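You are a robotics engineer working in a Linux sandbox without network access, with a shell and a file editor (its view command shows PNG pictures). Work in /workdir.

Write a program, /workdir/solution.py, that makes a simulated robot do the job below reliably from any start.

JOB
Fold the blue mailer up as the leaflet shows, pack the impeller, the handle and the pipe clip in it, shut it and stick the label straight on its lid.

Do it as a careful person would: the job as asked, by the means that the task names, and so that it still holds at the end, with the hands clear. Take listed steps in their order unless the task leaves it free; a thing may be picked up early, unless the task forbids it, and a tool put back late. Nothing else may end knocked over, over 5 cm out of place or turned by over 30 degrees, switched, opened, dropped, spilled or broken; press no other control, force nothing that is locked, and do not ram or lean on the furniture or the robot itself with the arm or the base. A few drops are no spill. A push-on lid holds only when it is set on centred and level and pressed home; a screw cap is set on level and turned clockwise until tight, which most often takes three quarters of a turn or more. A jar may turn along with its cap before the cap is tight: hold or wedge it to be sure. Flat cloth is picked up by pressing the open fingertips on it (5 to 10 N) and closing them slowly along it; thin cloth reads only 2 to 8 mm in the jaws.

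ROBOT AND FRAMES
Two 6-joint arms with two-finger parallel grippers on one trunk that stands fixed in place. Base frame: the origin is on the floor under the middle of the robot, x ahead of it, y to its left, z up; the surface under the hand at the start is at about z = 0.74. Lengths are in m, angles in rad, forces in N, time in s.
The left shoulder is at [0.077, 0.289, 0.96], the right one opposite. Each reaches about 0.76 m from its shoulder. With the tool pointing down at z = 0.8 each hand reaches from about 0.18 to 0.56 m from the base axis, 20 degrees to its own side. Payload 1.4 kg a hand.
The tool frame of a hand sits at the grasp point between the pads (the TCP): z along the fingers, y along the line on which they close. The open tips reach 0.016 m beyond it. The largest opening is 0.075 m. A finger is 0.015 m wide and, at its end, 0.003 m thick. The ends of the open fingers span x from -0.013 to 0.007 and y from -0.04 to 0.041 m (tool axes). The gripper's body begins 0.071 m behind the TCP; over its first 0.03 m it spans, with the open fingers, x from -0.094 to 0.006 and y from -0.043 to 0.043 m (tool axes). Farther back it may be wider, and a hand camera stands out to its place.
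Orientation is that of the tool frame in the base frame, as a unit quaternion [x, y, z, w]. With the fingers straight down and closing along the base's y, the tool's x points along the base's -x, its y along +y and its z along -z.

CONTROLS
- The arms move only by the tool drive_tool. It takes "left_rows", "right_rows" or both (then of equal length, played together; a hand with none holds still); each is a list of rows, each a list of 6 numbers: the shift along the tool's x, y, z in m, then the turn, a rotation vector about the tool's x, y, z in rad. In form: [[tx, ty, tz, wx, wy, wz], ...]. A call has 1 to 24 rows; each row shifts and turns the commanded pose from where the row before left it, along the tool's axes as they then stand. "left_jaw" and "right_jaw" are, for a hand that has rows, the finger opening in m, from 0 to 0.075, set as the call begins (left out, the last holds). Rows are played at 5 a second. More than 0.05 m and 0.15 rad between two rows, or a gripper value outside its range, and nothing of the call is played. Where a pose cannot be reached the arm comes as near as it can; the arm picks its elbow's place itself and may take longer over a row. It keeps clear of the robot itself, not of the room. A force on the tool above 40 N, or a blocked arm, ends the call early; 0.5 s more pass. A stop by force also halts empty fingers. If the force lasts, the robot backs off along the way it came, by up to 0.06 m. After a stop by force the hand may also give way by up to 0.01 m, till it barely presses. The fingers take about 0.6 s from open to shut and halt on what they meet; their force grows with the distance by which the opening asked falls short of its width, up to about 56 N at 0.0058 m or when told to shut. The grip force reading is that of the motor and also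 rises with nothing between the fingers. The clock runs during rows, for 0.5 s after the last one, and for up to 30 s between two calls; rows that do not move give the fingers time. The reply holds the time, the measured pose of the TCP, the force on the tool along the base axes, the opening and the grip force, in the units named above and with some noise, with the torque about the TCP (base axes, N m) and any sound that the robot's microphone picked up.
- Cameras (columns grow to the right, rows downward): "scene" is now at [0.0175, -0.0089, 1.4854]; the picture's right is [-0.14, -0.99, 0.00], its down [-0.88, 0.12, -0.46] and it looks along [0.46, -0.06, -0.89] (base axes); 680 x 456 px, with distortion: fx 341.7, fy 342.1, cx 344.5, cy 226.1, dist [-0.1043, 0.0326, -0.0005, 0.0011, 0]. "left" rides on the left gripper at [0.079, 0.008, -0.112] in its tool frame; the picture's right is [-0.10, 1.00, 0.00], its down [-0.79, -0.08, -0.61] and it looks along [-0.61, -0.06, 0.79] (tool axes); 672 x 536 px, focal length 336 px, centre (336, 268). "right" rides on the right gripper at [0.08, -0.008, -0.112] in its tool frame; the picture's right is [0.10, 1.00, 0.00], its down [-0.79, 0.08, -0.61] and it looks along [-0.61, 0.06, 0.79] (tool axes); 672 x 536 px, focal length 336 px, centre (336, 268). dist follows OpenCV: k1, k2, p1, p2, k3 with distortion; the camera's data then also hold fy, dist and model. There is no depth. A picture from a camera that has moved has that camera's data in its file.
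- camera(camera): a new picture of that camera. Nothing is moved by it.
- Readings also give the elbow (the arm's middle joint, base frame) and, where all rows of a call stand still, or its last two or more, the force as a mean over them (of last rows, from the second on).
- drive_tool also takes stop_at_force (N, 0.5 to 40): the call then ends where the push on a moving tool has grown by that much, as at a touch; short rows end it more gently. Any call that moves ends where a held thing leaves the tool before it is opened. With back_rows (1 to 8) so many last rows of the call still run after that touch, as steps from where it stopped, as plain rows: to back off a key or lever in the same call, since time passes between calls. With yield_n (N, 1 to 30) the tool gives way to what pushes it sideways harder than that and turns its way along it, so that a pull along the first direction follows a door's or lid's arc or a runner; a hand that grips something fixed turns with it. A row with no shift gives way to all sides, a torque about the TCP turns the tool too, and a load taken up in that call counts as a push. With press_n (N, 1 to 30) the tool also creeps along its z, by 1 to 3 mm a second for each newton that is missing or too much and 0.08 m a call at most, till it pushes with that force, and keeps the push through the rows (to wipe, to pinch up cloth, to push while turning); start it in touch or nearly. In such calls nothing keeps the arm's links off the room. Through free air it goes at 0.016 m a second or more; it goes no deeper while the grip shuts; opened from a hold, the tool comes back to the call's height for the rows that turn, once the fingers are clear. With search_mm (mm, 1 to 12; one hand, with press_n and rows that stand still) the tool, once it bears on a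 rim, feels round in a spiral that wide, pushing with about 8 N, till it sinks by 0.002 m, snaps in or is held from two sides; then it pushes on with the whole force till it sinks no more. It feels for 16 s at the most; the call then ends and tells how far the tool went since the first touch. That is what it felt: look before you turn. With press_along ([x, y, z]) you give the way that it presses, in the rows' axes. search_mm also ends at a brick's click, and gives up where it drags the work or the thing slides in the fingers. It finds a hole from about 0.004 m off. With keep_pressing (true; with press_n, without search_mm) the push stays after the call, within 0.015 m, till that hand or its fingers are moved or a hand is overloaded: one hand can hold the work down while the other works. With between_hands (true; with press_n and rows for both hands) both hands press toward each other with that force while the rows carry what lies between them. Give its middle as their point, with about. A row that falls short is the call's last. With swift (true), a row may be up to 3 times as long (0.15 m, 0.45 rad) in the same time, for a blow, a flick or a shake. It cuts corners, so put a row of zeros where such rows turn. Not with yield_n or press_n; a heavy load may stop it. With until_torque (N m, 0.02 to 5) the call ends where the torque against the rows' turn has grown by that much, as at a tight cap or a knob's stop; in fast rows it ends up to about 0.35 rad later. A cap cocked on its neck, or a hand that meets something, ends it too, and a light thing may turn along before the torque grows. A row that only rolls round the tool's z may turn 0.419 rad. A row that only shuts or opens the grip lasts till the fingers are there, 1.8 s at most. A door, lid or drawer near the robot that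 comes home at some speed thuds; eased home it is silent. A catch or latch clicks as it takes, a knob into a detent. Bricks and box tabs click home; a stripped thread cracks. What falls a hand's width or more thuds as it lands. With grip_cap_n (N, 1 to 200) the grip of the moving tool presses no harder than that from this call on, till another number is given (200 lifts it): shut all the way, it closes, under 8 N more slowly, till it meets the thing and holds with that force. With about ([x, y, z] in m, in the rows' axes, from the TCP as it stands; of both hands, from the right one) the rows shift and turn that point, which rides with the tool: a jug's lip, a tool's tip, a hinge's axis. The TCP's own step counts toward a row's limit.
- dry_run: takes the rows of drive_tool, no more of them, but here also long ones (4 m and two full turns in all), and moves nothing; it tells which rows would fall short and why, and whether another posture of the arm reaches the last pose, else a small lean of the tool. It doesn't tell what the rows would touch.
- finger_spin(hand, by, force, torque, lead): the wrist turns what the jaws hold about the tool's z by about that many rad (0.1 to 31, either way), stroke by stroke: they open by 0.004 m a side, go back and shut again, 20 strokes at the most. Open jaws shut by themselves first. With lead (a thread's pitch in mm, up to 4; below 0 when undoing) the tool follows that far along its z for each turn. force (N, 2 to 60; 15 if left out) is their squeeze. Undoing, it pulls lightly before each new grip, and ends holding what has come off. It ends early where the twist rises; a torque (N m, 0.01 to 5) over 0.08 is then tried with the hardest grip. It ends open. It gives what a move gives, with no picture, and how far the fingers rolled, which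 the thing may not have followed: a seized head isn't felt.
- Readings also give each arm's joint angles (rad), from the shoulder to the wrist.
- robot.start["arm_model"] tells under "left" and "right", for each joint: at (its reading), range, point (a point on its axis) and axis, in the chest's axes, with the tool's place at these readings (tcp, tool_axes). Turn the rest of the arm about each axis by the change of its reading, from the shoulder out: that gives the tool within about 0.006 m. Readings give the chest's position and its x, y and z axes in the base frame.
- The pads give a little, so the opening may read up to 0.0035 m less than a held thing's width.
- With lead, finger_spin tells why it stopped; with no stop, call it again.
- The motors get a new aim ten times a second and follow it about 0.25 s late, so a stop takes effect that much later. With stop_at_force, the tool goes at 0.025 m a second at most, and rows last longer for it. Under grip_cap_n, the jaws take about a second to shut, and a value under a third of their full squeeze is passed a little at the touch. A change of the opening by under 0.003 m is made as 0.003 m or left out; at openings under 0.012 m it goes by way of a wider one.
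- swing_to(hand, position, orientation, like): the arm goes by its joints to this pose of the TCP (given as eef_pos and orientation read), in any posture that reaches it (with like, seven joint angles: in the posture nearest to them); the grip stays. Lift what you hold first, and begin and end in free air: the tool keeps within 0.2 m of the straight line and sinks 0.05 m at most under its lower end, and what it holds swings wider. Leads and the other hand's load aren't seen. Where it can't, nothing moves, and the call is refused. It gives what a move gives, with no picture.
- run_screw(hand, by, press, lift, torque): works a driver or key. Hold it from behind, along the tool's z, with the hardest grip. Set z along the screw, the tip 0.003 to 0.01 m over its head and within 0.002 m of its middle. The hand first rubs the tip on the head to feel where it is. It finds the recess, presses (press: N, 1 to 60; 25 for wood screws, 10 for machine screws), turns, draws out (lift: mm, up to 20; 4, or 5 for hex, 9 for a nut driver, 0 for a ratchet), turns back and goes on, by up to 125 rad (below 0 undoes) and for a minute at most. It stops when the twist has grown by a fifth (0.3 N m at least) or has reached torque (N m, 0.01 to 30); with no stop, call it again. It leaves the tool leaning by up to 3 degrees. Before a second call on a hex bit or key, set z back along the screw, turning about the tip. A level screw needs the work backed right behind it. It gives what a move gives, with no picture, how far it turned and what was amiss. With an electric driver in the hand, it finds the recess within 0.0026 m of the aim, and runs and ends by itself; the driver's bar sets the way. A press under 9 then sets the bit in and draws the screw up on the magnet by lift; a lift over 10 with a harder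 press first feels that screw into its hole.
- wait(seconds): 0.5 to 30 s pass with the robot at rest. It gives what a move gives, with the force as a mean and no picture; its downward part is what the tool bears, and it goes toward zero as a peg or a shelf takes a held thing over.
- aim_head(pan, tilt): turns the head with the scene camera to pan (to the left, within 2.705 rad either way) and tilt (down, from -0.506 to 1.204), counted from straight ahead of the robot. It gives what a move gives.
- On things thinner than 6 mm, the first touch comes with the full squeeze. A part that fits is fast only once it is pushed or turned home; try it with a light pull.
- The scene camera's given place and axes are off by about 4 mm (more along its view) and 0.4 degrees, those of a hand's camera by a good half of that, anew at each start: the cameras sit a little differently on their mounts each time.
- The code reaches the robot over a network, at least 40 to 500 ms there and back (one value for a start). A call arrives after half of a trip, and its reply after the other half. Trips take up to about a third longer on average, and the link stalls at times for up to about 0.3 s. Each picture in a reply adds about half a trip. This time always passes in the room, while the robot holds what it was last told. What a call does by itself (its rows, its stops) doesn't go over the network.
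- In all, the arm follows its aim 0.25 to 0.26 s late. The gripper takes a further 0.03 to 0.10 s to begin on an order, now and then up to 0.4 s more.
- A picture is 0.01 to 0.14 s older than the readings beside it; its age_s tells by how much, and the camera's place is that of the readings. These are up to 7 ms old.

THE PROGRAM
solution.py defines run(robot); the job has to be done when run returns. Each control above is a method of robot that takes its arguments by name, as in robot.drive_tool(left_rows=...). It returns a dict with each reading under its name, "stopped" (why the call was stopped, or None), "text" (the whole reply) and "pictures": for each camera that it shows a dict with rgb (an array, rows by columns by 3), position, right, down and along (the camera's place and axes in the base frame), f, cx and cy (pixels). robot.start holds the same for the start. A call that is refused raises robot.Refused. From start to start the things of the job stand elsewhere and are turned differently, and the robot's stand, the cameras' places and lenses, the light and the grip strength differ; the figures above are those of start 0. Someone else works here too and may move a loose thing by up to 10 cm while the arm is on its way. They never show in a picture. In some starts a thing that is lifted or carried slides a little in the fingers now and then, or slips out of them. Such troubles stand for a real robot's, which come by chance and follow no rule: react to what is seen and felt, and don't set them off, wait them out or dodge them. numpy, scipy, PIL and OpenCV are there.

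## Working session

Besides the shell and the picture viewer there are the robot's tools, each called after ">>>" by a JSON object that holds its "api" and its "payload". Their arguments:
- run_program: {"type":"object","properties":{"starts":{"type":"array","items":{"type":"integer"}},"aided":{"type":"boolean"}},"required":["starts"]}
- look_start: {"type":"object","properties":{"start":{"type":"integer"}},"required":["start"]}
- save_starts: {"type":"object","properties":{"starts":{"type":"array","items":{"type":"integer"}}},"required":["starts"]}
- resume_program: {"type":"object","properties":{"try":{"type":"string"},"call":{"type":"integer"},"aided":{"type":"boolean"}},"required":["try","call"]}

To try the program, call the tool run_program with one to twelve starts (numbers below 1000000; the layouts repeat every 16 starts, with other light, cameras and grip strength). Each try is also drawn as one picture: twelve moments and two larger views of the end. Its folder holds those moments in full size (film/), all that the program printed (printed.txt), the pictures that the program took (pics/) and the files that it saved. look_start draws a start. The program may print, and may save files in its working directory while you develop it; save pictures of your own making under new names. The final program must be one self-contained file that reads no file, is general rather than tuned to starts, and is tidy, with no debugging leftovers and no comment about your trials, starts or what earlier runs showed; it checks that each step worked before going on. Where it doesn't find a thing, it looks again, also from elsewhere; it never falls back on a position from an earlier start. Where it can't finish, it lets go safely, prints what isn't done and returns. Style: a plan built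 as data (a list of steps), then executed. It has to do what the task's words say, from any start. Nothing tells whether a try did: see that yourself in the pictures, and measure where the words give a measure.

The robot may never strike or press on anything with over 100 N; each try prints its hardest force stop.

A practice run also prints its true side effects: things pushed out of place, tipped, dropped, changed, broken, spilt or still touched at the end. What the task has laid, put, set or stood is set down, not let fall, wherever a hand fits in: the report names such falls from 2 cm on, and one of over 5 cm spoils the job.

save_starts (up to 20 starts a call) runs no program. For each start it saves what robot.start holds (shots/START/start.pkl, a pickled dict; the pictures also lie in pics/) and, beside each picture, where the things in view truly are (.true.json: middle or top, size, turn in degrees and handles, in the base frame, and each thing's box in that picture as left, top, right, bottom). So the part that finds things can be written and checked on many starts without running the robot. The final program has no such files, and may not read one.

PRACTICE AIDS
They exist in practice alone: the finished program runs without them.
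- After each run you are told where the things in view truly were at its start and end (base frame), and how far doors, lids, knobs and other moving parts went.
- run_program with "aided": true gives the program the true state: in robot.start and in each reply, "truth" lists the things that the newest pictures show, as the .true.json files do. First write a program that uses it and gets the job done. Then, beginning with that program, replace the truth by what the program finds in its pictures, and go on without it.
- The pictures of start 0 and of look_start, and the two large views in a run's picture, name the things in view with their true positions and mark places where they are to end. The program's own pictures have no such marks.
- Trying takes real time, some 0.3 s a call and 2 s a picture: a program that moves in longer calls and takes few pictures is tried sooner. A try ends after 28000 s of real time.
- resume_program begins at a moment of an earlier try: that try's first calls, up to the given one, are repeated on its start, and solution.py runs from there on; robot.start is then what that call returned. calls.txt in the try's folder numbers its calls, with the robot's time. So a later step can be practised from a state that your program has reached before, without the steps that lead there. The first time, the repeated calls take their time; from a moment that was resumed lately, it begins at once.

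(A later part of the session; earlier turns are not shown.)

```bash
cd /workdir/src; cat h_shut.py i_label.py j_plan.py
```

```text
# ---------------------------------------------------------------- shutting

def grip_wall(rig, hand):
    """Hold the box by the front end of a side wall."""
    def place(up):
        return rig.spot(hand, -25 - up / 4, 85, 49 + up, 0, 42)

    arm = rig.arms[hand]
    rig.move(hand, [beside(rig, hand, place(90), 0, 40, 0), place(50)], jaw=36, settle=1)
    rig.look(hand)
    rig.move(hand, [place(30), place(0)], step=10, settle=2)
    rig.move(hand, place(0), jaw=7, rest=5)
    rig.show("wall gripped", hand)
    if arm.jaw < 8 * MM or arm.squeeze < 10:
        raise Trouble(f"the {hand} hand has missed the side wall")
    bear_down(rig, hand, 6)
    rig.mailer.shaken(2, 1)
    rig.look(hand)
    rig.mailer.ride(hand)


def fold_tuck(rig, hand):
    """Swing the tuck flap level in a pinch."""
    s = SIGN[hand]
    grip = pose(np.array([270, s * 48, 0]) * MM, about("y", 90) @ aim(hand, 90, 55))

    def place(tuck, lid, back=0):
        return rig.mailer.posed("tuck", tuck, lid) @ grip @ pose((0, 0, -back * MM))

    def now(back):
        return place(rig.mailer.angle("tuck"), rig.mailer.angle("lid"), back)

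    if rig.mailer.angle("tuck") > 35:
        return
    rig.move(hand, [now(110), now(55)], jaw=40, settle=1)
    rig.look(hand)
    rig.move(hand, now(0), step=10, settle=1)
    rig.move(hand, now(0), jaw=0, rest=5)
    rig.move(hand, [place(a, -a / 20) for a in range(10, 101, 9)], force=-UP, swing=5)
    rig.call("camera", camera=hand); rig.show("level", hand)
    rig.wait(5)
    rig.move(hand, [place(a, -2) for a in (85, 70, 55)], swing=5)
    rig.move(hand, place(55, -2), jaw=30, rest=3)
    rig.move(hand, place(55, -2, 70), step=12)
    rig.move(hand, rig.spot(hand, 0, 170, 200, 45, 20, 20))
    rig.mailer.expect("lid", 0, 6)
    kept = rig.measure("tuck", settles(96), -5, 115, hand, "scene")
    if kept is not None and kept < 35:
        raise Trouble("the tuck flap hasn't taken its fold")


def fold_wing(rig, hand):
    """Swing a lid wing under the tuck flap, until it rests square to the lid."""
    def attitude(b):
        return np.interp(b, [30, 110], [0, -25]), np.interp(b, [30, 110], [14, 0]), 66

    arc = Arc(rig, hand, hand + " wing", 184, SIGN[hand] * 119, 6, attitude)
    top, kept = 161, rig.mailer.angle(arc.name)
    if kept > 88.5:
        return
    for _ in range(3):
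        start = min(60, kept - 18)
        rig.move(hand, [beside(rig, hand, arc.place(start), 0, out, up) for out, up in ((70, 40), (48, 12))], jaw=0, settle=1)
        rig.look(hand)
        rig.move(hand, arc.place(start), step=10, settle=1)
        reached = arc.follow(start, top)
        rig.wait(6)
        arc.back_to(reached, 65)
        rig.move(hand, [arc.place(50, 30), rig.spot(hand, -10, 125, 215, 90, 5, -15)])
        rig.mailer.shaken(2, 1)
        rig.mailer.expect("lid", rig.mailer.angle("lid"), 5)
        kept = rig.measure(arc.name, settles(reached), -12, 110, hand, "scene")
        if kept is None:
            kept = settles(reached)
        if kept > 88.5:
            return
        top = min(168, reached + (92 - kept) / 0.8)
    raise Trouble(f"the {arc.name} springs back to {kept:.0f} degrees")


def roof(rig, hand, lid, tuck, reach, pitch):
    """The fingertips' places, one reach mm down the tuck flap and the other behind the lid."""
    near = carry(rig.mailer.posed("tuck", tuck, lid), np.array([234.3 + reach, 0, -1.5]) * MM)
    across, face = rig.along(cos(pitch), 0, sin(pitch)), rig.mailer.posed("lid", lid)
    return near, near + across * ((face[:3, 3] - near) @ face[:3, 2] - 1.5 * MM) / (across @ face[:3, 2])


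def shut_lid(rig, hand):
    """With a finger on the lid and one on the tuck flap, lead the flap in behind the front wall."""
    arm, shift = rig.arms[hand], np.zeros(3)

    def place(tip, pitch, beside):
        return pose(tip + rig.along(cos(pitch), 0, sin(pitch)) * beside * MM,
                    rig.mailer.frame[:3, :3] @ aim(hand, 90, 8, -pitch))

    def lead(target, jaw, force):
        rig.move(hand, pose(shift) @ target, step=5, swing=4, jaw=jaw, force=-force * UP)
        shift[:] = np.clip(shift + 0.6 * (target - arm.tip)[:3, 3], -0.012, 0.012)

    def start():
        return place(roof(rig, hand, rig.mailer.angle("lid"), rig.mailer.angle("tuck"), 42, 0)[0], 0, 29)

    rig.move(hand, [beside(rig, hand, start(), 0, 60, 50), raised(start(), 35)], jaw=56, settle=1)
    rig.look(hand)
    rig.move(hand, raised(start(), 8), settle=1)
    for lid, tuck, reach, pitch in ((6, 70, 42, 0), (14, 85, 43, 0), (22, 98, 43, 0), (30, 110, 43, 0), (40, 118, 43, 8),
                                    (50, 120, 43, 16), (58, 119, 41, 22), (66, 116, 36, 27)):
        near, far = roof(rig, hand, lid, tuck, reach, pitch)
        jaw = 56 if tuck < 95 else np.linalg.norm(far - near) / MM
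        lead(place(near, pitch, jaw / 2), jaw, 2)
        rig.call("camera", camera=hand); rig.show(f"roof {lid} {tuck} {jaw:.0f} {shift*1e3}", hand)
    spot = carry(inverse(rig.mailer.posed("lid", lid)), far)
    for lid, pitch, wider in ((71, 10, 0), (77, 5, 14), (84, 5, 22), (91, 5, 22), (94, 5, 22)):
        lead(place(carry(rig.mailer.posed("lid", lid), spot), pitch, -(jaw + wider) / 2), jaw + wider, 3)
        rig.call("camera", camera=hand); rig.show(f"down {lid} {shift*1e3}", hand)
    rig.wait(8)
    rig.move(hand, [raised(arm.tip, 20), raised(arm.tip, 90)], step=8)
    rig.mailer.expect("tuck", 90, 4)
    rig.measure("lid", 86, 20, 95, hand, "scene")


# ---------------------------------------------------------------- the label

LIP = 30.3
LABEL_HOME = pose(np.array([-42.5, -17, LID_TOP]) * MM)
FAR_EDGE = np.array([LABEL_LONG * MM, 0, 0])


class Pinch:
    """The right hand's hold on a front corner of the label: which corner, and how the hand comes to it."""

    def __init__(self, corner, skew, flip, rise):
        self.corner, self.rise = corner, rise
        self.reach = min(18, 24 * cos(rise))
        self.jaw = min(75, 2 * (self.reach * sin(rise) + 8) / cos(rise))
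        self.on_lip = pose((-self.reach * MM, corner * 42 * MM, 0), about("z", skew) @ about("y", 90) @ about("z", 90 * flip))

    def place(self, label, rise, back=0):
        """The fingertips' pose with the label's lip bent up by rise degrees."""
        return label @ pose((LIP * MM, 0, 0), about("y", rise)) @ self.on_lip @ pose((0, 0, -back * MM))

    def peel(self, label):
        """The way that prises the corner up and draws the label off sideways."""
        hinge = np.array([0, self.corner * 30 * MM, 0])
        return [self.place(label @ pose(np.array([0, -self.corner * inward, up]) * MM)
                           @ pivot(hinge, (self.corner * roll * DEG, 0, 0)), self.rise)
                for inward, up, roll in ((0, 2, 20), (6, 20, 20), (15, 45, 10), (20, 80, 0))]

    def lay(self, home, slope, rise, up=0):
        """The fingertips' pose with the label's far edge at its place, and the label sloping up from it."""
        return self.place(raised(home, up) @ pivot(FAR_EDGE, (0, slope * DEG, 0)), rise - slope)


def plan_pinch(rig, home):
    """The pinch, and the lip's rise on the lid, that leave the right arm most room at both ends."""
    label, options = rig.label.pose, []
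    for corner, skew, flip in product((1, -1), (0, -15, 15, -30, 30, -45), (-1, 1)):
        ends = [[], []]
        for rise in (30, 45, 60):
            pinch = Pinch(corner, skew, flip, rise)
            path = [pinch.place(label, rise, 25), pinch.place(label, rise), *pinch.peel(label)]
            room = rig.room("right", path, pinch.jaw, partial(to_feeder, rig))[-1]
            ends[0].append((min(room, 0.012) - rise * 1e-4, rise, pinch))
            path = [pinch.lay(home, rise, rise, 40), pinch.lay(home, 16, rise), pinch.lay(home, 16, rise) @ pose((0, 0, -0.045))]
            ends[1].append((min(rig.room("right", path, 14)[-1], 0.012) - rise * 1e-4, rise))
        (first, _, pinch), (second, rise) = max(ends[0]), max(ends[1])
        options.append((min(first, second) - abs(skew) * 5e-5 - 0.001 * (corner < 0), len(options), pinch, rise))
    room, _, pinch, rise = max(options)
    if room < -0.012:
        raise Trouble("the right hand can't reach the label")
    rig.show(f"pinch {room*1e3:.1f} corner {pinch.corner} rise {pinch.rise} {rise} z {pinch.on_lip[:3,2]*10} x {pinch.on_lip[:3,0]*10}")
    pinch.last_rise = rise
    return pinch


def see_label(rig, hand):
    """The label's pose on its feeder, as the hand's camera sees it."""
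    found, share = fit_sheet(rig.picture(hand), rig.label.pose, LABEL, (12, 12, 10, 3, 3, 4))
    rig.show(f"  label {share:.2f} {(inverse(rig.label.pose)@found)[:3,3]*1e3} {turn_of(inverse(rig.label.pose)@found)/DEG}")
    if share < 0.55:
        raise Trouble("the label isn't where it was")
    rig.label.pose = found
    return found


def label_miss(rig, hand, slope):
    """How the label's far edge lies off its place on the lid, as a level move in the base frame; or None."""
    view = rig.picture(hand)
    rig.mailer.fit(view)
    meant = rig.mailer.frame @ LABEL_HOME @ pose(FAR_EDGE)
    tilted = meant @ pose(axes=about("y", slope))
    found, share = fit_sheet(view, tilted, oblong(-LABEL_LONG, 0, LABEL_WIDE / 2), (7, 7, 2, 4, 1 + slope / 5, 4))
    across = found[:3, 1]
    level = pose((*found[:2, 3], meant[2, 3]), turn(UP * np.arctan2(-across[0], across[1])))
    rig.show(f"  miss {share:.2f} {(inverse(meant)@found)[:3,3]*1e3} {turn_of(inverse(meant)@level)[2]/DEG:.1f} {turn_of(inverse(meant)@found)/DEG} {rig.lab()}")
    return level @ inverse(meant) if share > 0.4 else None


def take_label(rig):
    """Pinch a corner of the label's lip and peel the label off its feeder."""
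    hand, arm = "right", rig.arms["right"]
    pinch, label = plan_pinch(rig, rig.mailer.frame @ LABEL_HOME), rig.label.pose
    rig.travel(hand, pinch.peel(label)[-1], jaw=pinch.jaw)
    label = see_label(rig, hand)
    rig.move(hand, [raised(pinch.place(label, pinch.rise, 25), 25), pinch.place(label, pinch.rise, 25)], step=12, settle=1)
    label = see_label(rig, hand)
    rig.move(hand, pinch.place(label, pinch.rise), step=6, settle=2)
    rig.call("camera", camera=hand)
    rig.move(hand, arm.goal, jaw=0, rest=6)
    path = pinch.peel(label)
    for target, pull in zip(path, (3, 3, 1, 0)):
        rig.move(hand, target, step=4, swing=4, force=pull * UP, loaded=True)
        rig.call("camera", camera=hand); rig.show(f"peel {(arm.tip-target)[:3,3]*1e3} {rig.lab()}", hand)
    rig.pinch = pinch


def lay_label(rig):
    """Set the label's far edge on the lid, trim its place under the other hand's camera, and lay it down."""
    hand, other, arm, pinch, rise = "right", "left", rig.arms["right"], rig.pinch, rig.pinch.last_rise
    rig.travel(hand, pinch.lay(rig.mailer.frame @ LABEL_HOME, rise + 12, rise, 45), loaded=True)
    rig.mailer.fit(rig.picture(hand))
    home = rig.mailer.frame @ LABEL_HOME
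    rig.move(hand, [pinch.lay(home, rise + 12, rise, 8), pinch.lay(home, 30, rise, 2)], step=10, settle=1, loaded=True)
    rig.travel(other, rig.at(24, 28, LID_TOP + 60, aim(other, 95, 25)), jaw=0)
    for _ in range(4):
        miss = label_miss(rig, other, 28)
        if miss is None or np.all(np.less(off_by(miss @ home, home), (2, 1))):
            break
        home = inverse(miss) @ pose((arm.tip - arm.goal)[:3, 3] * (1, 1, 0)) @ home
        rig.move(hand, pinch.lay(home, 30, rise, 2), step=4, swing=2, settle=2, loaded=True)
    rig.move(hand, [pinch.lay(home, slope, rise) for slope in (23, 16)], step=3, settle=1, loaded=True)
    label_miss(rig, other, 14)
    hold(rig, other, 28, -20 + pinch.corner * 25, (95, 25, 0), 12, LID_TOP, over=30)
    rig.move(hand, pose(arm.tip[:3, 3], arm.goal[:3, :3]), jaw=12, rest=4)
    rig.move(hand, [arm.goal @ pose((0, 0, -back * MM)) for back in (15, 45)], step=4, force=[-3 * arm.goal[:3, 2], (0, 0, 0)])
    rig.call("camera", camera=hand); rig.show(f"out {rig.lab()}", hand, other)
    let_go(rig, other, 60)
    park(rig, other)
    park(rig, hand)


def press_label(rig):
    """Dab the label down all over with the open fingertips, from the far edge to the lip."""
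    hand = "left"
    rig.travel(hand, rig.at(0, 15, LID_TOP + 70, aim(hand, 95, 25)), jaw=75)
    miss = label_miss(rig, hand, 0)
    if miss is None:
        raise Trouble("the label doesn't show on the lid")
    label = inverse(rig.mailer.frame) @ miss @ rig.mailer.frame @ LABEL_HOME

    def dab(x, y, up):
        return rig.mailer.frame @ label @ pose(np.array([x, y, up]) * MM, aim(hand, 30, 20))

    rig.move(hand, dab(76, 0, 50), jaw=38, settle=1)
    rig.mailer.fit(rig.picture(hand))
    for x, y in product((76, 45, 15), (20, 0, -20)):
        rig.move(hand, dab(x, y, 14), step=12, settle=1)
        rig.move(hand, [dab(x, y, 2), dab(x, y, 0), dab(x, y, 0)], step=4, force=np.outer((0, 4, 8), -UP), rest=4)
        rig.show(f"dab", hand)
        rig.move(hand, dab(x, y, 14), step=6)
    rig.move(hand, rig.at(0, 15, LID_TOP + 70, aim(hand, 95, 25)), jaw=75)
    rig.mailer.shaken(3, 1.5)
    label_miss(rig, hand, 0)
    park(rig, hand)


# ---------------------------------------------------------------- the plan

def find_mailer(rig):
    """Search the flat blank all over the table."""
    for pan in (0, -0.25, 0.25):
        rig.call("aim_head", pan=pan, tilt=1.08)
        fit = rig.mailer.relocate(rig.picture("scene"), np.arange(0.22, 0.66, 0.06), np.arange(-0.32, 0.2, 0.06), range(0, 360, 30))
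        if fit > 0.85 and rig.mailer.update(rig.picture("scene"))[1].sum() > 100:
            return
    raise Trouble("the mailer is nowhere to be seen")


def find_label(rig):
    """Look for the label with the head's camera, then with the right hand's from several places."""
    if rig.label.search(rig.picture("scene"), (0.42, -0.38), (0.25, 0.24)):
        return
    for x, y in ((0.4, -0.3), (0.5, -0.45), (0.3, -0.45)):
        rig.travel("right", pose((x, y, 1.05), aim("right", 0, -10)), jaw=75)
        if rig.label.search(rig.picture("right"), (x + 0.05, y), 0.2):
            return park(rig, "right")
    raise Trouble("the label is nowhere to be seen")


def look_round(rig):
    for hand in HANDS:
        park(rig, hand)
    find_mailer(rig)
    find_label(rig)
    for part in rig.parts.values():
        find_part(rig, part)
    rig.show(f"found {rig.label.score:.2f} {[round(float(p.score),2) for p in rig.parts.values()]}")


def step_back(rig):
    for hand in HANDS:
        park(rig, hand)
    rig.look("scene")
    rig.show("back")


def left_of_feeder(rig, least, gap):
    """The nearest y, from least on, that is a gap left of the feeder."""
    corners = np.c_[oblong(OVERHANG, OVERHANG + 120, 60), np.zeros(4)] * MM
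    return max(least, carry(rig.label.pose, corners)[:, 1].max() + gap)


def lay_out(rig):
    """Square the flat blank to the robot, near enough for both hands."""
    if rig.mailer.angle("back") < 12:
        shove(rig, 0.325, left_of_feeder(rig, 0.02, 0.26), 0)


def move_on(rig):
    """Make room in front of the blank."""
    shove(rig, 0.42, left_of_feeder(rig, 0.075, 0.26), 0, (14, 4))


def make_way(rig):
    """Make room for the right hand between the blank and the feeder."""
    carry_box(rig, "left", 0.40, min(0.23, left_of_feeder(rig, 0.2, 0.385)))


PLAN = [
    ("finding the things", [(look_round,)]),
    *[(f"putting the {name} aside", [(clear_away, name)]) for name in HANDLING],
    ("raising the back wall", [
        (step_back,), (lay_out,), (prise_wing, "left"), (lift_back, "left"), (raise_back, "left")]),
    ("flattening the lid's wing", [(flatten_wing, "left")]),
    ("folding the left side wall", [
        (step_back,), (move_on,), (raise_front, "right"), (hold_front, "right"), (right_back, "left"),
        (fold_ear, "left", "back"), (fold_ear, "left", "front"), (right_back, "left"),
        (curl_wall, "left", 137, 18), (wipe_wall, "left"), (lock_wall, "left")]),
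    ("folding the right side wall", [
        (hold_wall, "left"), (let_front_go, "right"), (make_way,),
        (fold_ear, "right", "back"), (fold_ear, "right", "front"),
        (curl_wall, "right", 90, 15), (wipe_wall, "right"), (lock_wall, "right")]),
    ("setting the box ready", [
        (let_wall_go, "right"), (hold_wall, "left"), (carry_box, "left", 0.41, 0.06), (let_wall_go, "left"), (step_back,)]),
    *[(f"packing the {name}", [(pack, name)]) for name in HANDLING],
    ("folding the tuck flap and the right wing", [
        (grip_wall, "left"), (fold_tuck, "right"), (fold_wing, "right"), (let_wall_go, "left")]),
    ("folding the left wing", [(grip_wall, "right"), (fold_wing, "left"), (let_wall_go, "right")]),
    ("shutting the lid", [(park, "right"), (shut_lid, "left")]),
    ("peeling the label", [(step_back,), (shove, 0.42, 0.0, 30, (25, 6)), (find_label,), (take_label,)]),
    ("laying the label on the lid", [(lay_label,)]),
    ("pressing the label down", [(press_label,)]),
]
TRIES = 4


# ---------------------------------------------------------------- carrying it out

def withdraw(rig, hand):
    """Put back the part that a hand holds, open it and draw it out the way its fingers point."""
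    arm = rig.arms[hand]
    if hand == "left" and rig.taken_from is not None and arm.jaw > 5 * MM:
        height = max(90, (arm.tip[2, 3] - TABLE) / MM)
        rig.move(hand, [pose((*place[:2, 3], TABLE + height * MM), place[:3, :3]) for place in (arm.tip, rig.taken_from)])
        set_down(rig, rig.taken_from)
    if arm.tip[2, 3] < 1.0 and not (hand == "right" and rig.pinch):
        rig.move(hand, arm.tip, jaw=np.clip(arm.jaw / MM + 10, 25, 75), grip_cap_n=200, rest=4)
        rig.move(hand, arm.goal @ pose((0, 0, -0.07)), step=10)
        rig.move(hand, pose((*arm.goal[:2, 3], max(0.97, arm.goal[2, 3])), arm.goal[:3, :3]))


def stand_clear(rig):
    """Let go safely and take both hands out of the way, the one that holds the mailer last."""
    hands = sorted(HANDS, key=lambda hand: hand == rig.mailer.holder)
    rig.mailer.ride(None)
    for action, hand in product((withdraw, park), hands):
        with suppress(Trouble):
            action(rig, hand)
    rig.taken_from = None


def take_stock(rig):
    """See afresh where the mailer is and how its panels stand."""
    mailer = rig.mailer
    for name in CREASES:
        mailer.expect(name, settles(mailer.angle(name)) if mailer.angle(name) > 100 else mailer.angle(name), 6)
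    rig.find_again(0.06, 15)
    for hand in HANDS * (mailer.angle("back") > 12):
        with suppress(Trouble):
            rig.travel(hand, rig.spot(hand, -20, 170, 215, 80, 5, -15), jaw=75)
            rig.look(hand)
            park(rig, hand)
    rig.show("stock "+" ".join(f"{short(n)}{mailer.angle(n):.0f}/{rig.fresh.get(n,'?')}" for n in CREASES))


def carry_out(rig, plan):
    """Do the stages in turn. After a trouble, let go, look and take the stage up again."""
    for done, (purpose, steps) in enumerate(plan):
        for attempt in range(TRIES):
            try:
                if attempt and done and not rig.pinch:
                    take_stock(rig)
                for step, *arguments in steps:
                    step(rig, *arguments)
                break
            except Trouble as trouble:
                print(f"Trouble in {purpose}: {trouble}.")
                stand_clear(rig)
        else:
            return print("Not done: " + "; ".join(purpose for purpose, _ in plan[done:]) + ".")
    print("The mailer is folded, packed, shut and labelled.")
```

```bash
cd /workdir/src; cat d_track.py
```

```text
# ---------------------------------------------------------------- seeing

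class View:
    """A picture with its lens, its colours evened out, and the camera's pose."""

    def __init__(self, name, picture):
        self.name = name
        self.focus = np.array([picture["f"], picture.get("fy", picture["f"])])
        self.centre = np.array([picture["cx"], picture["cy"]])
        self.dist = np.array(picture.get("dist", np.zeros(5)))
        axes = np.c_[picture["right"], picture["down"], picture["along"]]
        self.told = pose(picture["position"], Rotation.from_matrix(axes).as_matrix())
        self.pose = self.told
        rgb = cv2.GaussianBlur(np.asarray(picture["rgb"]).astype(np.float32), (0, 0), 0.6)
        spread = (rgb.max(2) - rgb.min(2)) / (rgb.max(2) + 1)
        grey = rgb[(spread < 0.3) & (rgb.mean(2) > 70)]
        white = np.median(grey / grey.mean(1)[:, None], 0) if len(grey) > 2000 else np.ones(3)
        self.rgb = rgb / white.astype(np.float32)
        self.blue = self.rgb[..., 2] - self.rgb[..., 0]
        self.tint = self.blue / (self.rgb[..., 2] + self.rgb[..., 0] + 20)
        self.hidden = np.zeros(self.blue.shape, np.uint8)

    @property
    def eye(self):
        return self.pose[:3, 3]

    def depth(self, points):
        return (points - self.eye) @ self.pose[:3, 2]

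    def project(self, points):
        local = (points - self.eye) @ self.pose[:3, :3]
        x, y = (local[:, :2] / np.maximum(local[:, 2:], 0.005)).T
        k1, k2, p1, p2, k3 = self.dist
        r = np.minimum(x * x + y * y, 2.0)
        gain = 1 + k1 * r + k2 * r * r + k3 * r ** 3
        flat = np.c_[x * gain + 2 * p1 * x * y + p2 * (r + 2 * x * x),
                     y * gain + p1 * (r + 2 * y * y) + 2 * p2 * x * y]
        return flat * self.focus + self.centre

    def hide(self, hulls):
        """Mark what the robot's own parts cover."""
        self.hidden[:] = 0
        for corners in hulls:
            corners = corners[self.depth(corners) > 0.015]
            if len(corners) > 2:
                outline = cv2.convexHull(np.clip(self.project(corners), -9000, 9000).astype(np.int32))
                cv2.fillConvexPoly(self.hidden, outline, 1)
        self.hidden = cv2.dilate(self.hidden, np.ones((7, 7), np.uint8))

    def weigh(self):
        """A coarse map: 1 where the picture is blue, -1 where it isn't, 0 where it can't tell."""
        self.shrink = 4 if self.name in HANDS else 2
        evidence = np.clip((self.tint - 0.17) / 0.08, -1, 1) * (1 - self.hidden)
        evidence[(evidence < 0) & (self.rgb.max(2) < 45)] = 0
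        self.evidence = cv2.resize(evidence, None, fx=1 / self.shrink, fy=1 / self.shrink, interpolation=cv2.INTER_AREA)

    def paint(self, mask, corners):
        """Add a convex polygon to a mask of the coarse map's size."""
        depth = self.depth(corners) - 0.02
        if depth.min() < 0:
            after, beyond = np.roll(corners, -1, 0), np.roll(depth, -1)
            cuts = corners + (after - corners) * (depth / (depth - beyond + 1e-12))[:, None]
            corners = np.stack([corners, cuts], 1)[np.c_[depth >= 0, depth * beyond < 0]]
        if len(corners) > 2:
            pixels = (self.project(corners) + 0.5) / self.shrink - 0.5
            cv2.fillConvexPoly(mask, np.round(pixels * 8).astype(np.int32), 1, shift=3)

    def sample(self, image, pixels, outside=0.0, order=1):
        return map_coordinates(image, [pixels[..., 1], pixels[..., 0]], order=order, cval=outside)

    def covered(self, pixels):
        return self.sample(self.hidden, pixels, 1, 0) > 0

    def blue_ends(self, pixels, normals, radius):
        """How far along each normal the blue ends, the nearest such place within radius, or nan."""
        steps = np.arange(-np.ceil(radius.max()) - 3, np.ceil(radius.max()) + 3.1, 0.5)
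        line = pixels[:, None] + normals[:, None] * steps[None, :, None]
        blue, tint, covered = self.sample(self.blue, line), self.sample(self.tint, line), self.covered(line)
        n = len(steps)

        def at(values, k):
            return values[:, 6 + k:n - 6 + k]

        inside = (at(blue, -3) + at(blue, -5)) / 2
        good = (at(tint, -4) > 0.22) & (at(tint, -6) > 0.22) & ~at(covered, -4) & ~at(covered, 4)
        good &= np.minimum(at(tint, 2), at(tint, 4)) < 0.55 * at(tint, -5)
        good &= np.minimum(at(blue, 2), at(blue, 4)) < 0.5 * inside
        slope = [at(blue, k - 1) - at(blue, k + 1) for k in (-1, 0, 1)]
        good &= (slope[1] >= slope[0]) & (slope[1] > slope[2]) & (slope[1] > 0.17 * inside)
        found = steps[6:-6] + 0.25 * (slope[0] - slope[2]) / np.minimum(slope[0] - 2 * slope[1] + slope[2], -1e-3)
        found = np.where(good & (np.abs(steps[6:-6]) <= radius[:, None]), found, np.inf)
        best = found[np.arange(len(found)), np.abs(found).argmin(1)]
        return np.where(np.isfinite(best), best, np.nan)


PLACE = np.arange(3)
ANGLE = {name: 3 + k for k, name in enumerate(CREASES)}
OFFSET = {hand: 3 + len(CREASES) + 6 * k + np.arange(6) for k, hand in enumerate(HANDS)}
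MOUNT = {name: 15 + len(CREASES) + 6 * k + np.arange(6) for k, name in enumerate(HANDS + ("scene",))}
PLAY = np.array([6, 5, 7, 6, 4, 4]) * 1e-3


class Tracker:
    """A Kalman filter over the mailer's place and creases and the errors of arms and cameras.

    It fits the outlines of the panels to the edges of the blue in a picture."""

    def __init__(self, arms):
        self.arms = arms
        sigma = np.full(MOUNT["scene"][-1] + 1, 0.3 * DEG)
        for hand in HANDS:
            sigma[OFFSET[hand]] = 0.02, 0.025, 0.025, 0.025, 0.035, 0.04
            sigma[MOUNT[hand]] = [0.002] * 3 + [0.25 * DEG] * 3
        sigma[MOUNT["scene"]] = [0.003, 0.003, 0.005] + [0.35 * DEG] * 3
        self.x, self.cov = np.zeros(len(sigma)), np.diag(sigma ** 2)
        self.seen_at = {hand: (arms[hand].q, arms[hand].load) for hand in HANDS}
        self.holder = self.held_at = None

    @property
    def frame(self):
        return pose((*self.x[:2], TABLE), turn((0, 0, self.x[2])))

    @property
    def creases(self):
        return self.x[3:3 + len(CREASES)]

    @property
    def poses(self):
        return panel_poses(self.frame, self.creases)

    def posed(self, name, *degrees):
        """The pose that a panel would have with its crease, and those of its forebears, at these angles."""
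        angles, crease = self.creases.copy(), name
        for value in degrees:
            angles[CREASES.index(crease)], crease = value * DEG, PANELS[crease].parent
        return panel_poses(self.frame, angles)[name]

    def distance(self, points, frame=None):
        """How far points are from the card, with the mailer as it lies or in another frame."""
        gaps = []
        for name, m in panel_poses(self.frame if frame is None else frame, self.creases).items():
            local = carry(inverse(m), points)
            beside = np.maximum((local @ PANELS[name].normals.T - PANELS[name].reach).max(1), 0)
            gaps.append(np.hypot(beside, local[:, 2]))
        return np.min(gaps, 0) - CARD / 2

    def angle(self, name):
        return self.x[ANGLE[name]] / DEG

    def doubt(self, name):
        return np.sqrt(self.cov[ANGLE[name], ANGLE[name]]) / DEG

    def loosen(self, index, sigma):
        self.cov[index, index] += np.square(sigma)

    def expect(self, name, degrees, within):
        k = ANGLE[name]
        self.cov[k, :] = self.cov[:, k] = 0
        self.x[k], self.cov[k, k] = degrees * DEG, (within * DEG) ** 2

    def shaken(self, mm, degrees):
        self.loosen(PLACE, (mm * MM, mm * MM, degrees * DEG))

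    def ride(self, hand):
        """From now on the mailer moves with this hand, or with none."""
        self.holder, self.held_at = hand, hand and self.arms[hand].q

    def follow_holder(self):
        if self.holder:
            arm = self.arms[self.holder]
            before, now = (arm.chain(q + arm.offset)[0] for q in (self.held_at, arm.q))
            spin = turn_of(now[:3, :3] @ before[:3, :3].T)[2]
            self.x[:2] = (now[:3, 3] + turn((0, 0, spin)) @ (self.frame - before)[:3, 3])[:2]
            self.x[2] += spin
            self.held_at = arm.q

    def place_camera(self, view):
        """Put the view where the camera truly is; returns the axes and points of the arm's joints."""
        mount = self.x[MOUNT[view.name]]
        view.pose = view.told @ pose(mount[:3], turn(mount[3:]))
        for hand, arm in self.arms.items():
            arm.offset = self.x[OFFSET[hand]]
        if view.name in HANDS:
            arm = self.arms[view.name]
            true, points, axes = arm.chain(arm.q + arm.offset)
            view.pose = true @ inverse(arm.chain(arm.q)[0]) @ view.pose
            return axes, points

    def prepare(self, view):
        if view.name in HANDS:
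            arm, (q, load) = self.arms[view.name], self.seen_at[view.name]
            self.loosen(OFFSET[view.name], PLAY * min(1.3, 0.15 + np.linalg.norm(arm.q - q) / 0.5))
            self.loosen(OFFSET[view.name], np.minimum(0.012, 0.25 * np.abs(arm.load - load)))
            self.seen_at[view.name] = arm.q, arm.load
        self.place_camera(view)
        hulls = [] if view.name in HANDS else [np.array(list(product((0, PLINTH[0] + 0.008), np.linspace(-0.46, 0.46, 9), PLINTH[1:])))]
        for hand, arm in self.arms.items():
            parts, camera = arm.hulls()
            hulls += parts[:3] if hand == view.name else parts + [camera]
        view.hide(hulls)
        view.weigh()

    def outline(self, view, wanted=slice(None)):
        """The rim points that should show as edges: index, place, pixel, normal, pixels per metre."""
        poses = self.poses
        index = np.arange(len(RIM))[wanted]
        m = np.array(list(poses.values()))[RIM_PANEL[index]]
        points = np.einsum("nij,nj->ni", m[:, :3, :3], RIM[index]) + m[:, :3, 3]
        out, face = np.einsum("nij,nj->ni", m[:, :3, :3], RIM_OUT[index]), m[:, :3, 2]
        sight = view.eye - points
        far = np.linalg.norm(sight, axis=1)
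        sight /= far[:, None]
        facing = (face * sight).sum(1)
        points = points + face * np.sign(facing)[:, None] * CARD / 2
        across = np.cross(np.cross(out, face), sight)
        across *= (np.sign((across * out).sum(1)) / (np.linalg.norm(across, axis=1) + 1e-9))[:, None]
        pixels = view.project(points)
        along = view.project(points + np.cross(out, face) * MM) - pixels
        normals = along[:, ::-1] * (1, -1) / (np.linalg.norm(along, axis=1)[:, None] + 1e-9)
        scale = ((view.project(points + across * MM) - pixels) * normals).sum(1) / MM
        normals *= np.sign(scale)[:, None]
        scale = np.abs(scale)
        gap = across * (3 / (scale + 1e-9))[:, None]
        ok = (view.depth(points) > 0.03) & (np.abs(facing) > 0.12) & ~view.covered(pixels)
        ok &= np.abs(first_hit(poses, view.eye, points - gap) - 1) * far < 0.001 + 5 / (scale * np.abs(facing) + 1e-9)
        behind = first_hit(poses, view.eye, points + gap)
        ok &= np.isinf(behind) | (RIM_CUT[index] & ((out * sight).sum(1) * CARD * scale > 1.2) & (behind > 1))
        return index[ok], points[ok], pixels[ok], normals[ok], (across * scale[:, None])[ok]

    def slopes(self, view, index, points, gain):
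        """How each edge moves in the picture with each unknown."""
        moment = np.cross(points, gain)

        def turning(axes, pivots):
            return moment @ axes.T + gain @ np.cross(pivots, axes).T

        poses, jac = self.poses, np.zeros((len(index), len(self.x)))
        jac[:, :2] = gain[:, :2]
        jac[:, 2:3] = turning(np.array([[0, 0, 1.0]]), self.frame[:3, 3])
        axes = np.array([poses[n][:3, :3] @ PANELS[n].axis for n in CREASES])
        pivots = np.array([carry(poses[n], PANELS[n].point) for n in CREASES])
        jac[:, 3:3 + len(CREASES)] = turning(axes, pivots) * RIM_MOVED[index]
        if view.name in HANDS:
            jac[:, OFFSET[view.name]] = -turning(*self.place_camera(view))
        jac[:, MOUNT[view.name]] = -np.c_[gain @ view.pose[:3, :3], turning(view.pose[:3, :3].T, view.eye)]
        return jac

    def fit(self, view, wanted=slice(None), rounds=9):
        """Update from one picture. Returns, for the rim points in view, their index and whether they match."""
        start, prior = self.x.copy(), np.linalg.inv(self.cov)
        information = prior
        for k in range(rounds):
            self.place_camera(view)
            index, points, pixels, normals, gain = self.outline(view, wanted)
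            if len(index) < 8:
                return index, np.zeros(len(index), bool)
            jac, scale = self.slopes(view, index, points, gain), np.linalg.norm(gain, axis=1)
            noise = np.hypot(0.5, scale * np.where(RIM_CUT[index], 0.5, 1.2) * MM)
            spread = np.sqrt(((jac @ self.cov) * jac).sum(1)) * 0.6 ** k
            miss = view.blue_ends(pixels, normals, np.clip(3 * spread, 1.5 + 2 * noise, 45))
            ok = np.isfinite(miss)
            step, loose = np.zeros(len(start)), np.hypot(noise, 0.6 * spread)[ok]
            for _ in range(4):
                weight = 0.25 / noise[ok] ** 2 / (1 + ((miss[ok] - jac[ok] @ step) / loose) ** 2) ** 2
                weight *= (noise[ok] / loose) ** 1
                information = prior + jac[ok].T @ (weight[:, None] * jac[ok])
                step = np.linalg.solve(information, jac[ok].T @ (weight * miss[ok]) + prior @ (start - self.x))
            self.x = self.x + step
        self.cov = np.linalg.inv(information)
        self.place_camera(view)
        return index, np.abs(np.nan_to_num(miss, nan=99)) < 0.7 + 1.5 * noise

    def overlap(self, view, k=None, steps=(0,)):
        """How well the panels cover the blue and nothing else, with unknown k changed by each of the steps."""
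        poses, still = self.poses, np.zeros(view.evidence.shape, np.uint8)
        corners = {name: carry(m, PANELS[name].corners) for name, m in poses.items()}
        crease = CREASES[k - 3] if k is not None and k > 2 else None
        moving = [name for name in PANELS if crease is None or hangs_on(name, crease)]
        for name in PANELS.keys() - moving:
            view.paint(still, corners[name])
        scores = []
        for step in steps:
            if crease:
                panel = PANELS[crease]
                change = pivot(carry(poses[crease], panel.point), poses[crease][:3, :3] @ panel.axis * step)
            else:
                change = pivot(self.frame[:3, 3], (0, 0, step)) if k == 2 else pose(np.eye(3)[k or 0] * step)
            mask = still.copy()
            for name in moving:
                view.paint(mask, carry(change, corners[name]))
            scores.append(cv2.sumElems(view.evidence * mask)[0])
        return np.array(scores)

    def agreement(self, view):
        """The share of blue where the mailer should show, or 1 if little of it is in view."""
        mask = np.zeros(view.evidence.shape, np.uint8)
        for name, m in self.poses.items():
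            view.paint(mask, carry(m, PANELS[name].corners))
        seen = view.evidence[mask > 0]
        return (np.maximum(seen, 0).sum() + 100) / (np.abs(seen).sum() + 100)

    def relocate(self, view, xs, ys, yaws):
        """Search the mailer, folded as it is, from a grid of places. Returns how well it fits there."""
        def score(place):
            self.x[PLACE] = place
            return self.overlap(view)[0]

        def climb(place):
            for size in (1, 0.5, 0.25, 0.12):
                steps = size * np.vstack([np.zeros(3), np.diag([0.03, 0.03, 0.25]), -np.diag([0.03, 0.03, 0.25])])
                for _ in range(6):
                    k = np.argmax([score(place + step) for step in steps])
                    place = place + steps[k]
                    if k == 0:
                        break
            return place

        starts = sorted(product(xs, ys, np.multiply(yaws, DEG)), key=score)[-8:]
        self.x[PLACE] = max((climb(np.array(place)) for place in starts), key=score)
        self.x[2] = (self.x[2] + np.pi) % (2 * np.pi) - np.pi
        self.cov[PLACE, :] = self.cov[:, PLACE] = 0
        self.shaken(8, 3)
        self.update(view)
        return self.agreement(view)

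    def surprise(self, view):
        """The one change of the place or of a crease that explains the blue best: gain, unknown, new value."""
        options = []
        for k in range(3 + len(CREASES)):
            if k < 2:
                steps = np.array([-25, -16, -10, -5, 5, 10, 16, 25]) * MM
            elif k == 2:
                steps = np.array([-9, -5, -2.5, 2.5, 5, 9]) * DEG
            else:
                steps = np.array([-100, -80, -60, -45, -33, -24, -16, -10, -5, 5, 10, 16, 24, 33, 45, 60, 80]) * DEG
                steps = steps[np.abs(self.x[k] + steps - 66 * DEG) < 80 * DEG]
            scores = self.overlap(view, k, np.r_[0, steps])
            gains = scores[1:] - scores[0] - 8 * np.log1p(steps ** 2 / self.cov[k, k]) - 10 * np.abs(steps)
            options.append((gains.max(), k, self.x[k] + steps[gains.argmax()]))
        return max(options)

    def update(self, view):
        """Update from one picture, giving up beliefs that it plainly contradicts. Returns as fit does."""
        start, cov = self.x.copy(), self.cov.copy()
        result = self.fit(view)
        for _ in range(4):
            gain, k, value = self.surprise(view)
            if gain < 0:
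                break
            kept, score = (self.x, self.cov), self.overlap(view)[0] + result[1].sum()
            start[k], cov[k, :], cov[:, k] = value, 0, 0
            cov[k, k] = (4 * MM if k < 2 else 2 * DEG if k == 2 else 5 * DEG) ** 2
            self.x, self.cov = start.copy(), cov.copy()
            other = self.fit(view)
            if self.overlap(view)[0] + other[1].sum() < score + 20:
                self.x, self.cov = kept
                self.place_camera(view)
                break
            result = other
        return result

    def find(self, view, name, low, high):
        """Search a crease's angle between two bounds; returns how many points of its outline show."""
        moved = RIM_MOVED[:, CREASES.index(name)]
        before, scores = self.angle(name), {}
        self.fit(view, ~moved, 6)
        for degrees in np.arange(low, high + 1, 1.5):
            self.x[ANGLE[name]] = degrees * DEG
            index, _, pixels, normals, gain = self.outline(view, moved)
            if len(index):
                radius = 1.5 + 2.5 * MM * np.linalg.norm(gain, axis=1)
                near = np.nan_to_num(1 - (view.blue_ends(pixels, normals, radius) / radius) ** 2)
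                scores[degrees] = (near - 0.25).sum()
        if not scores or max(scores.values()) < 3:
            self.expect(name, before, (high - low) / 4)
            return 0
        self.expect(name, max(scores, key=scores.get), 3)
        index, match = self.fit(view)
        return int(match[moved[index]].sum())
```

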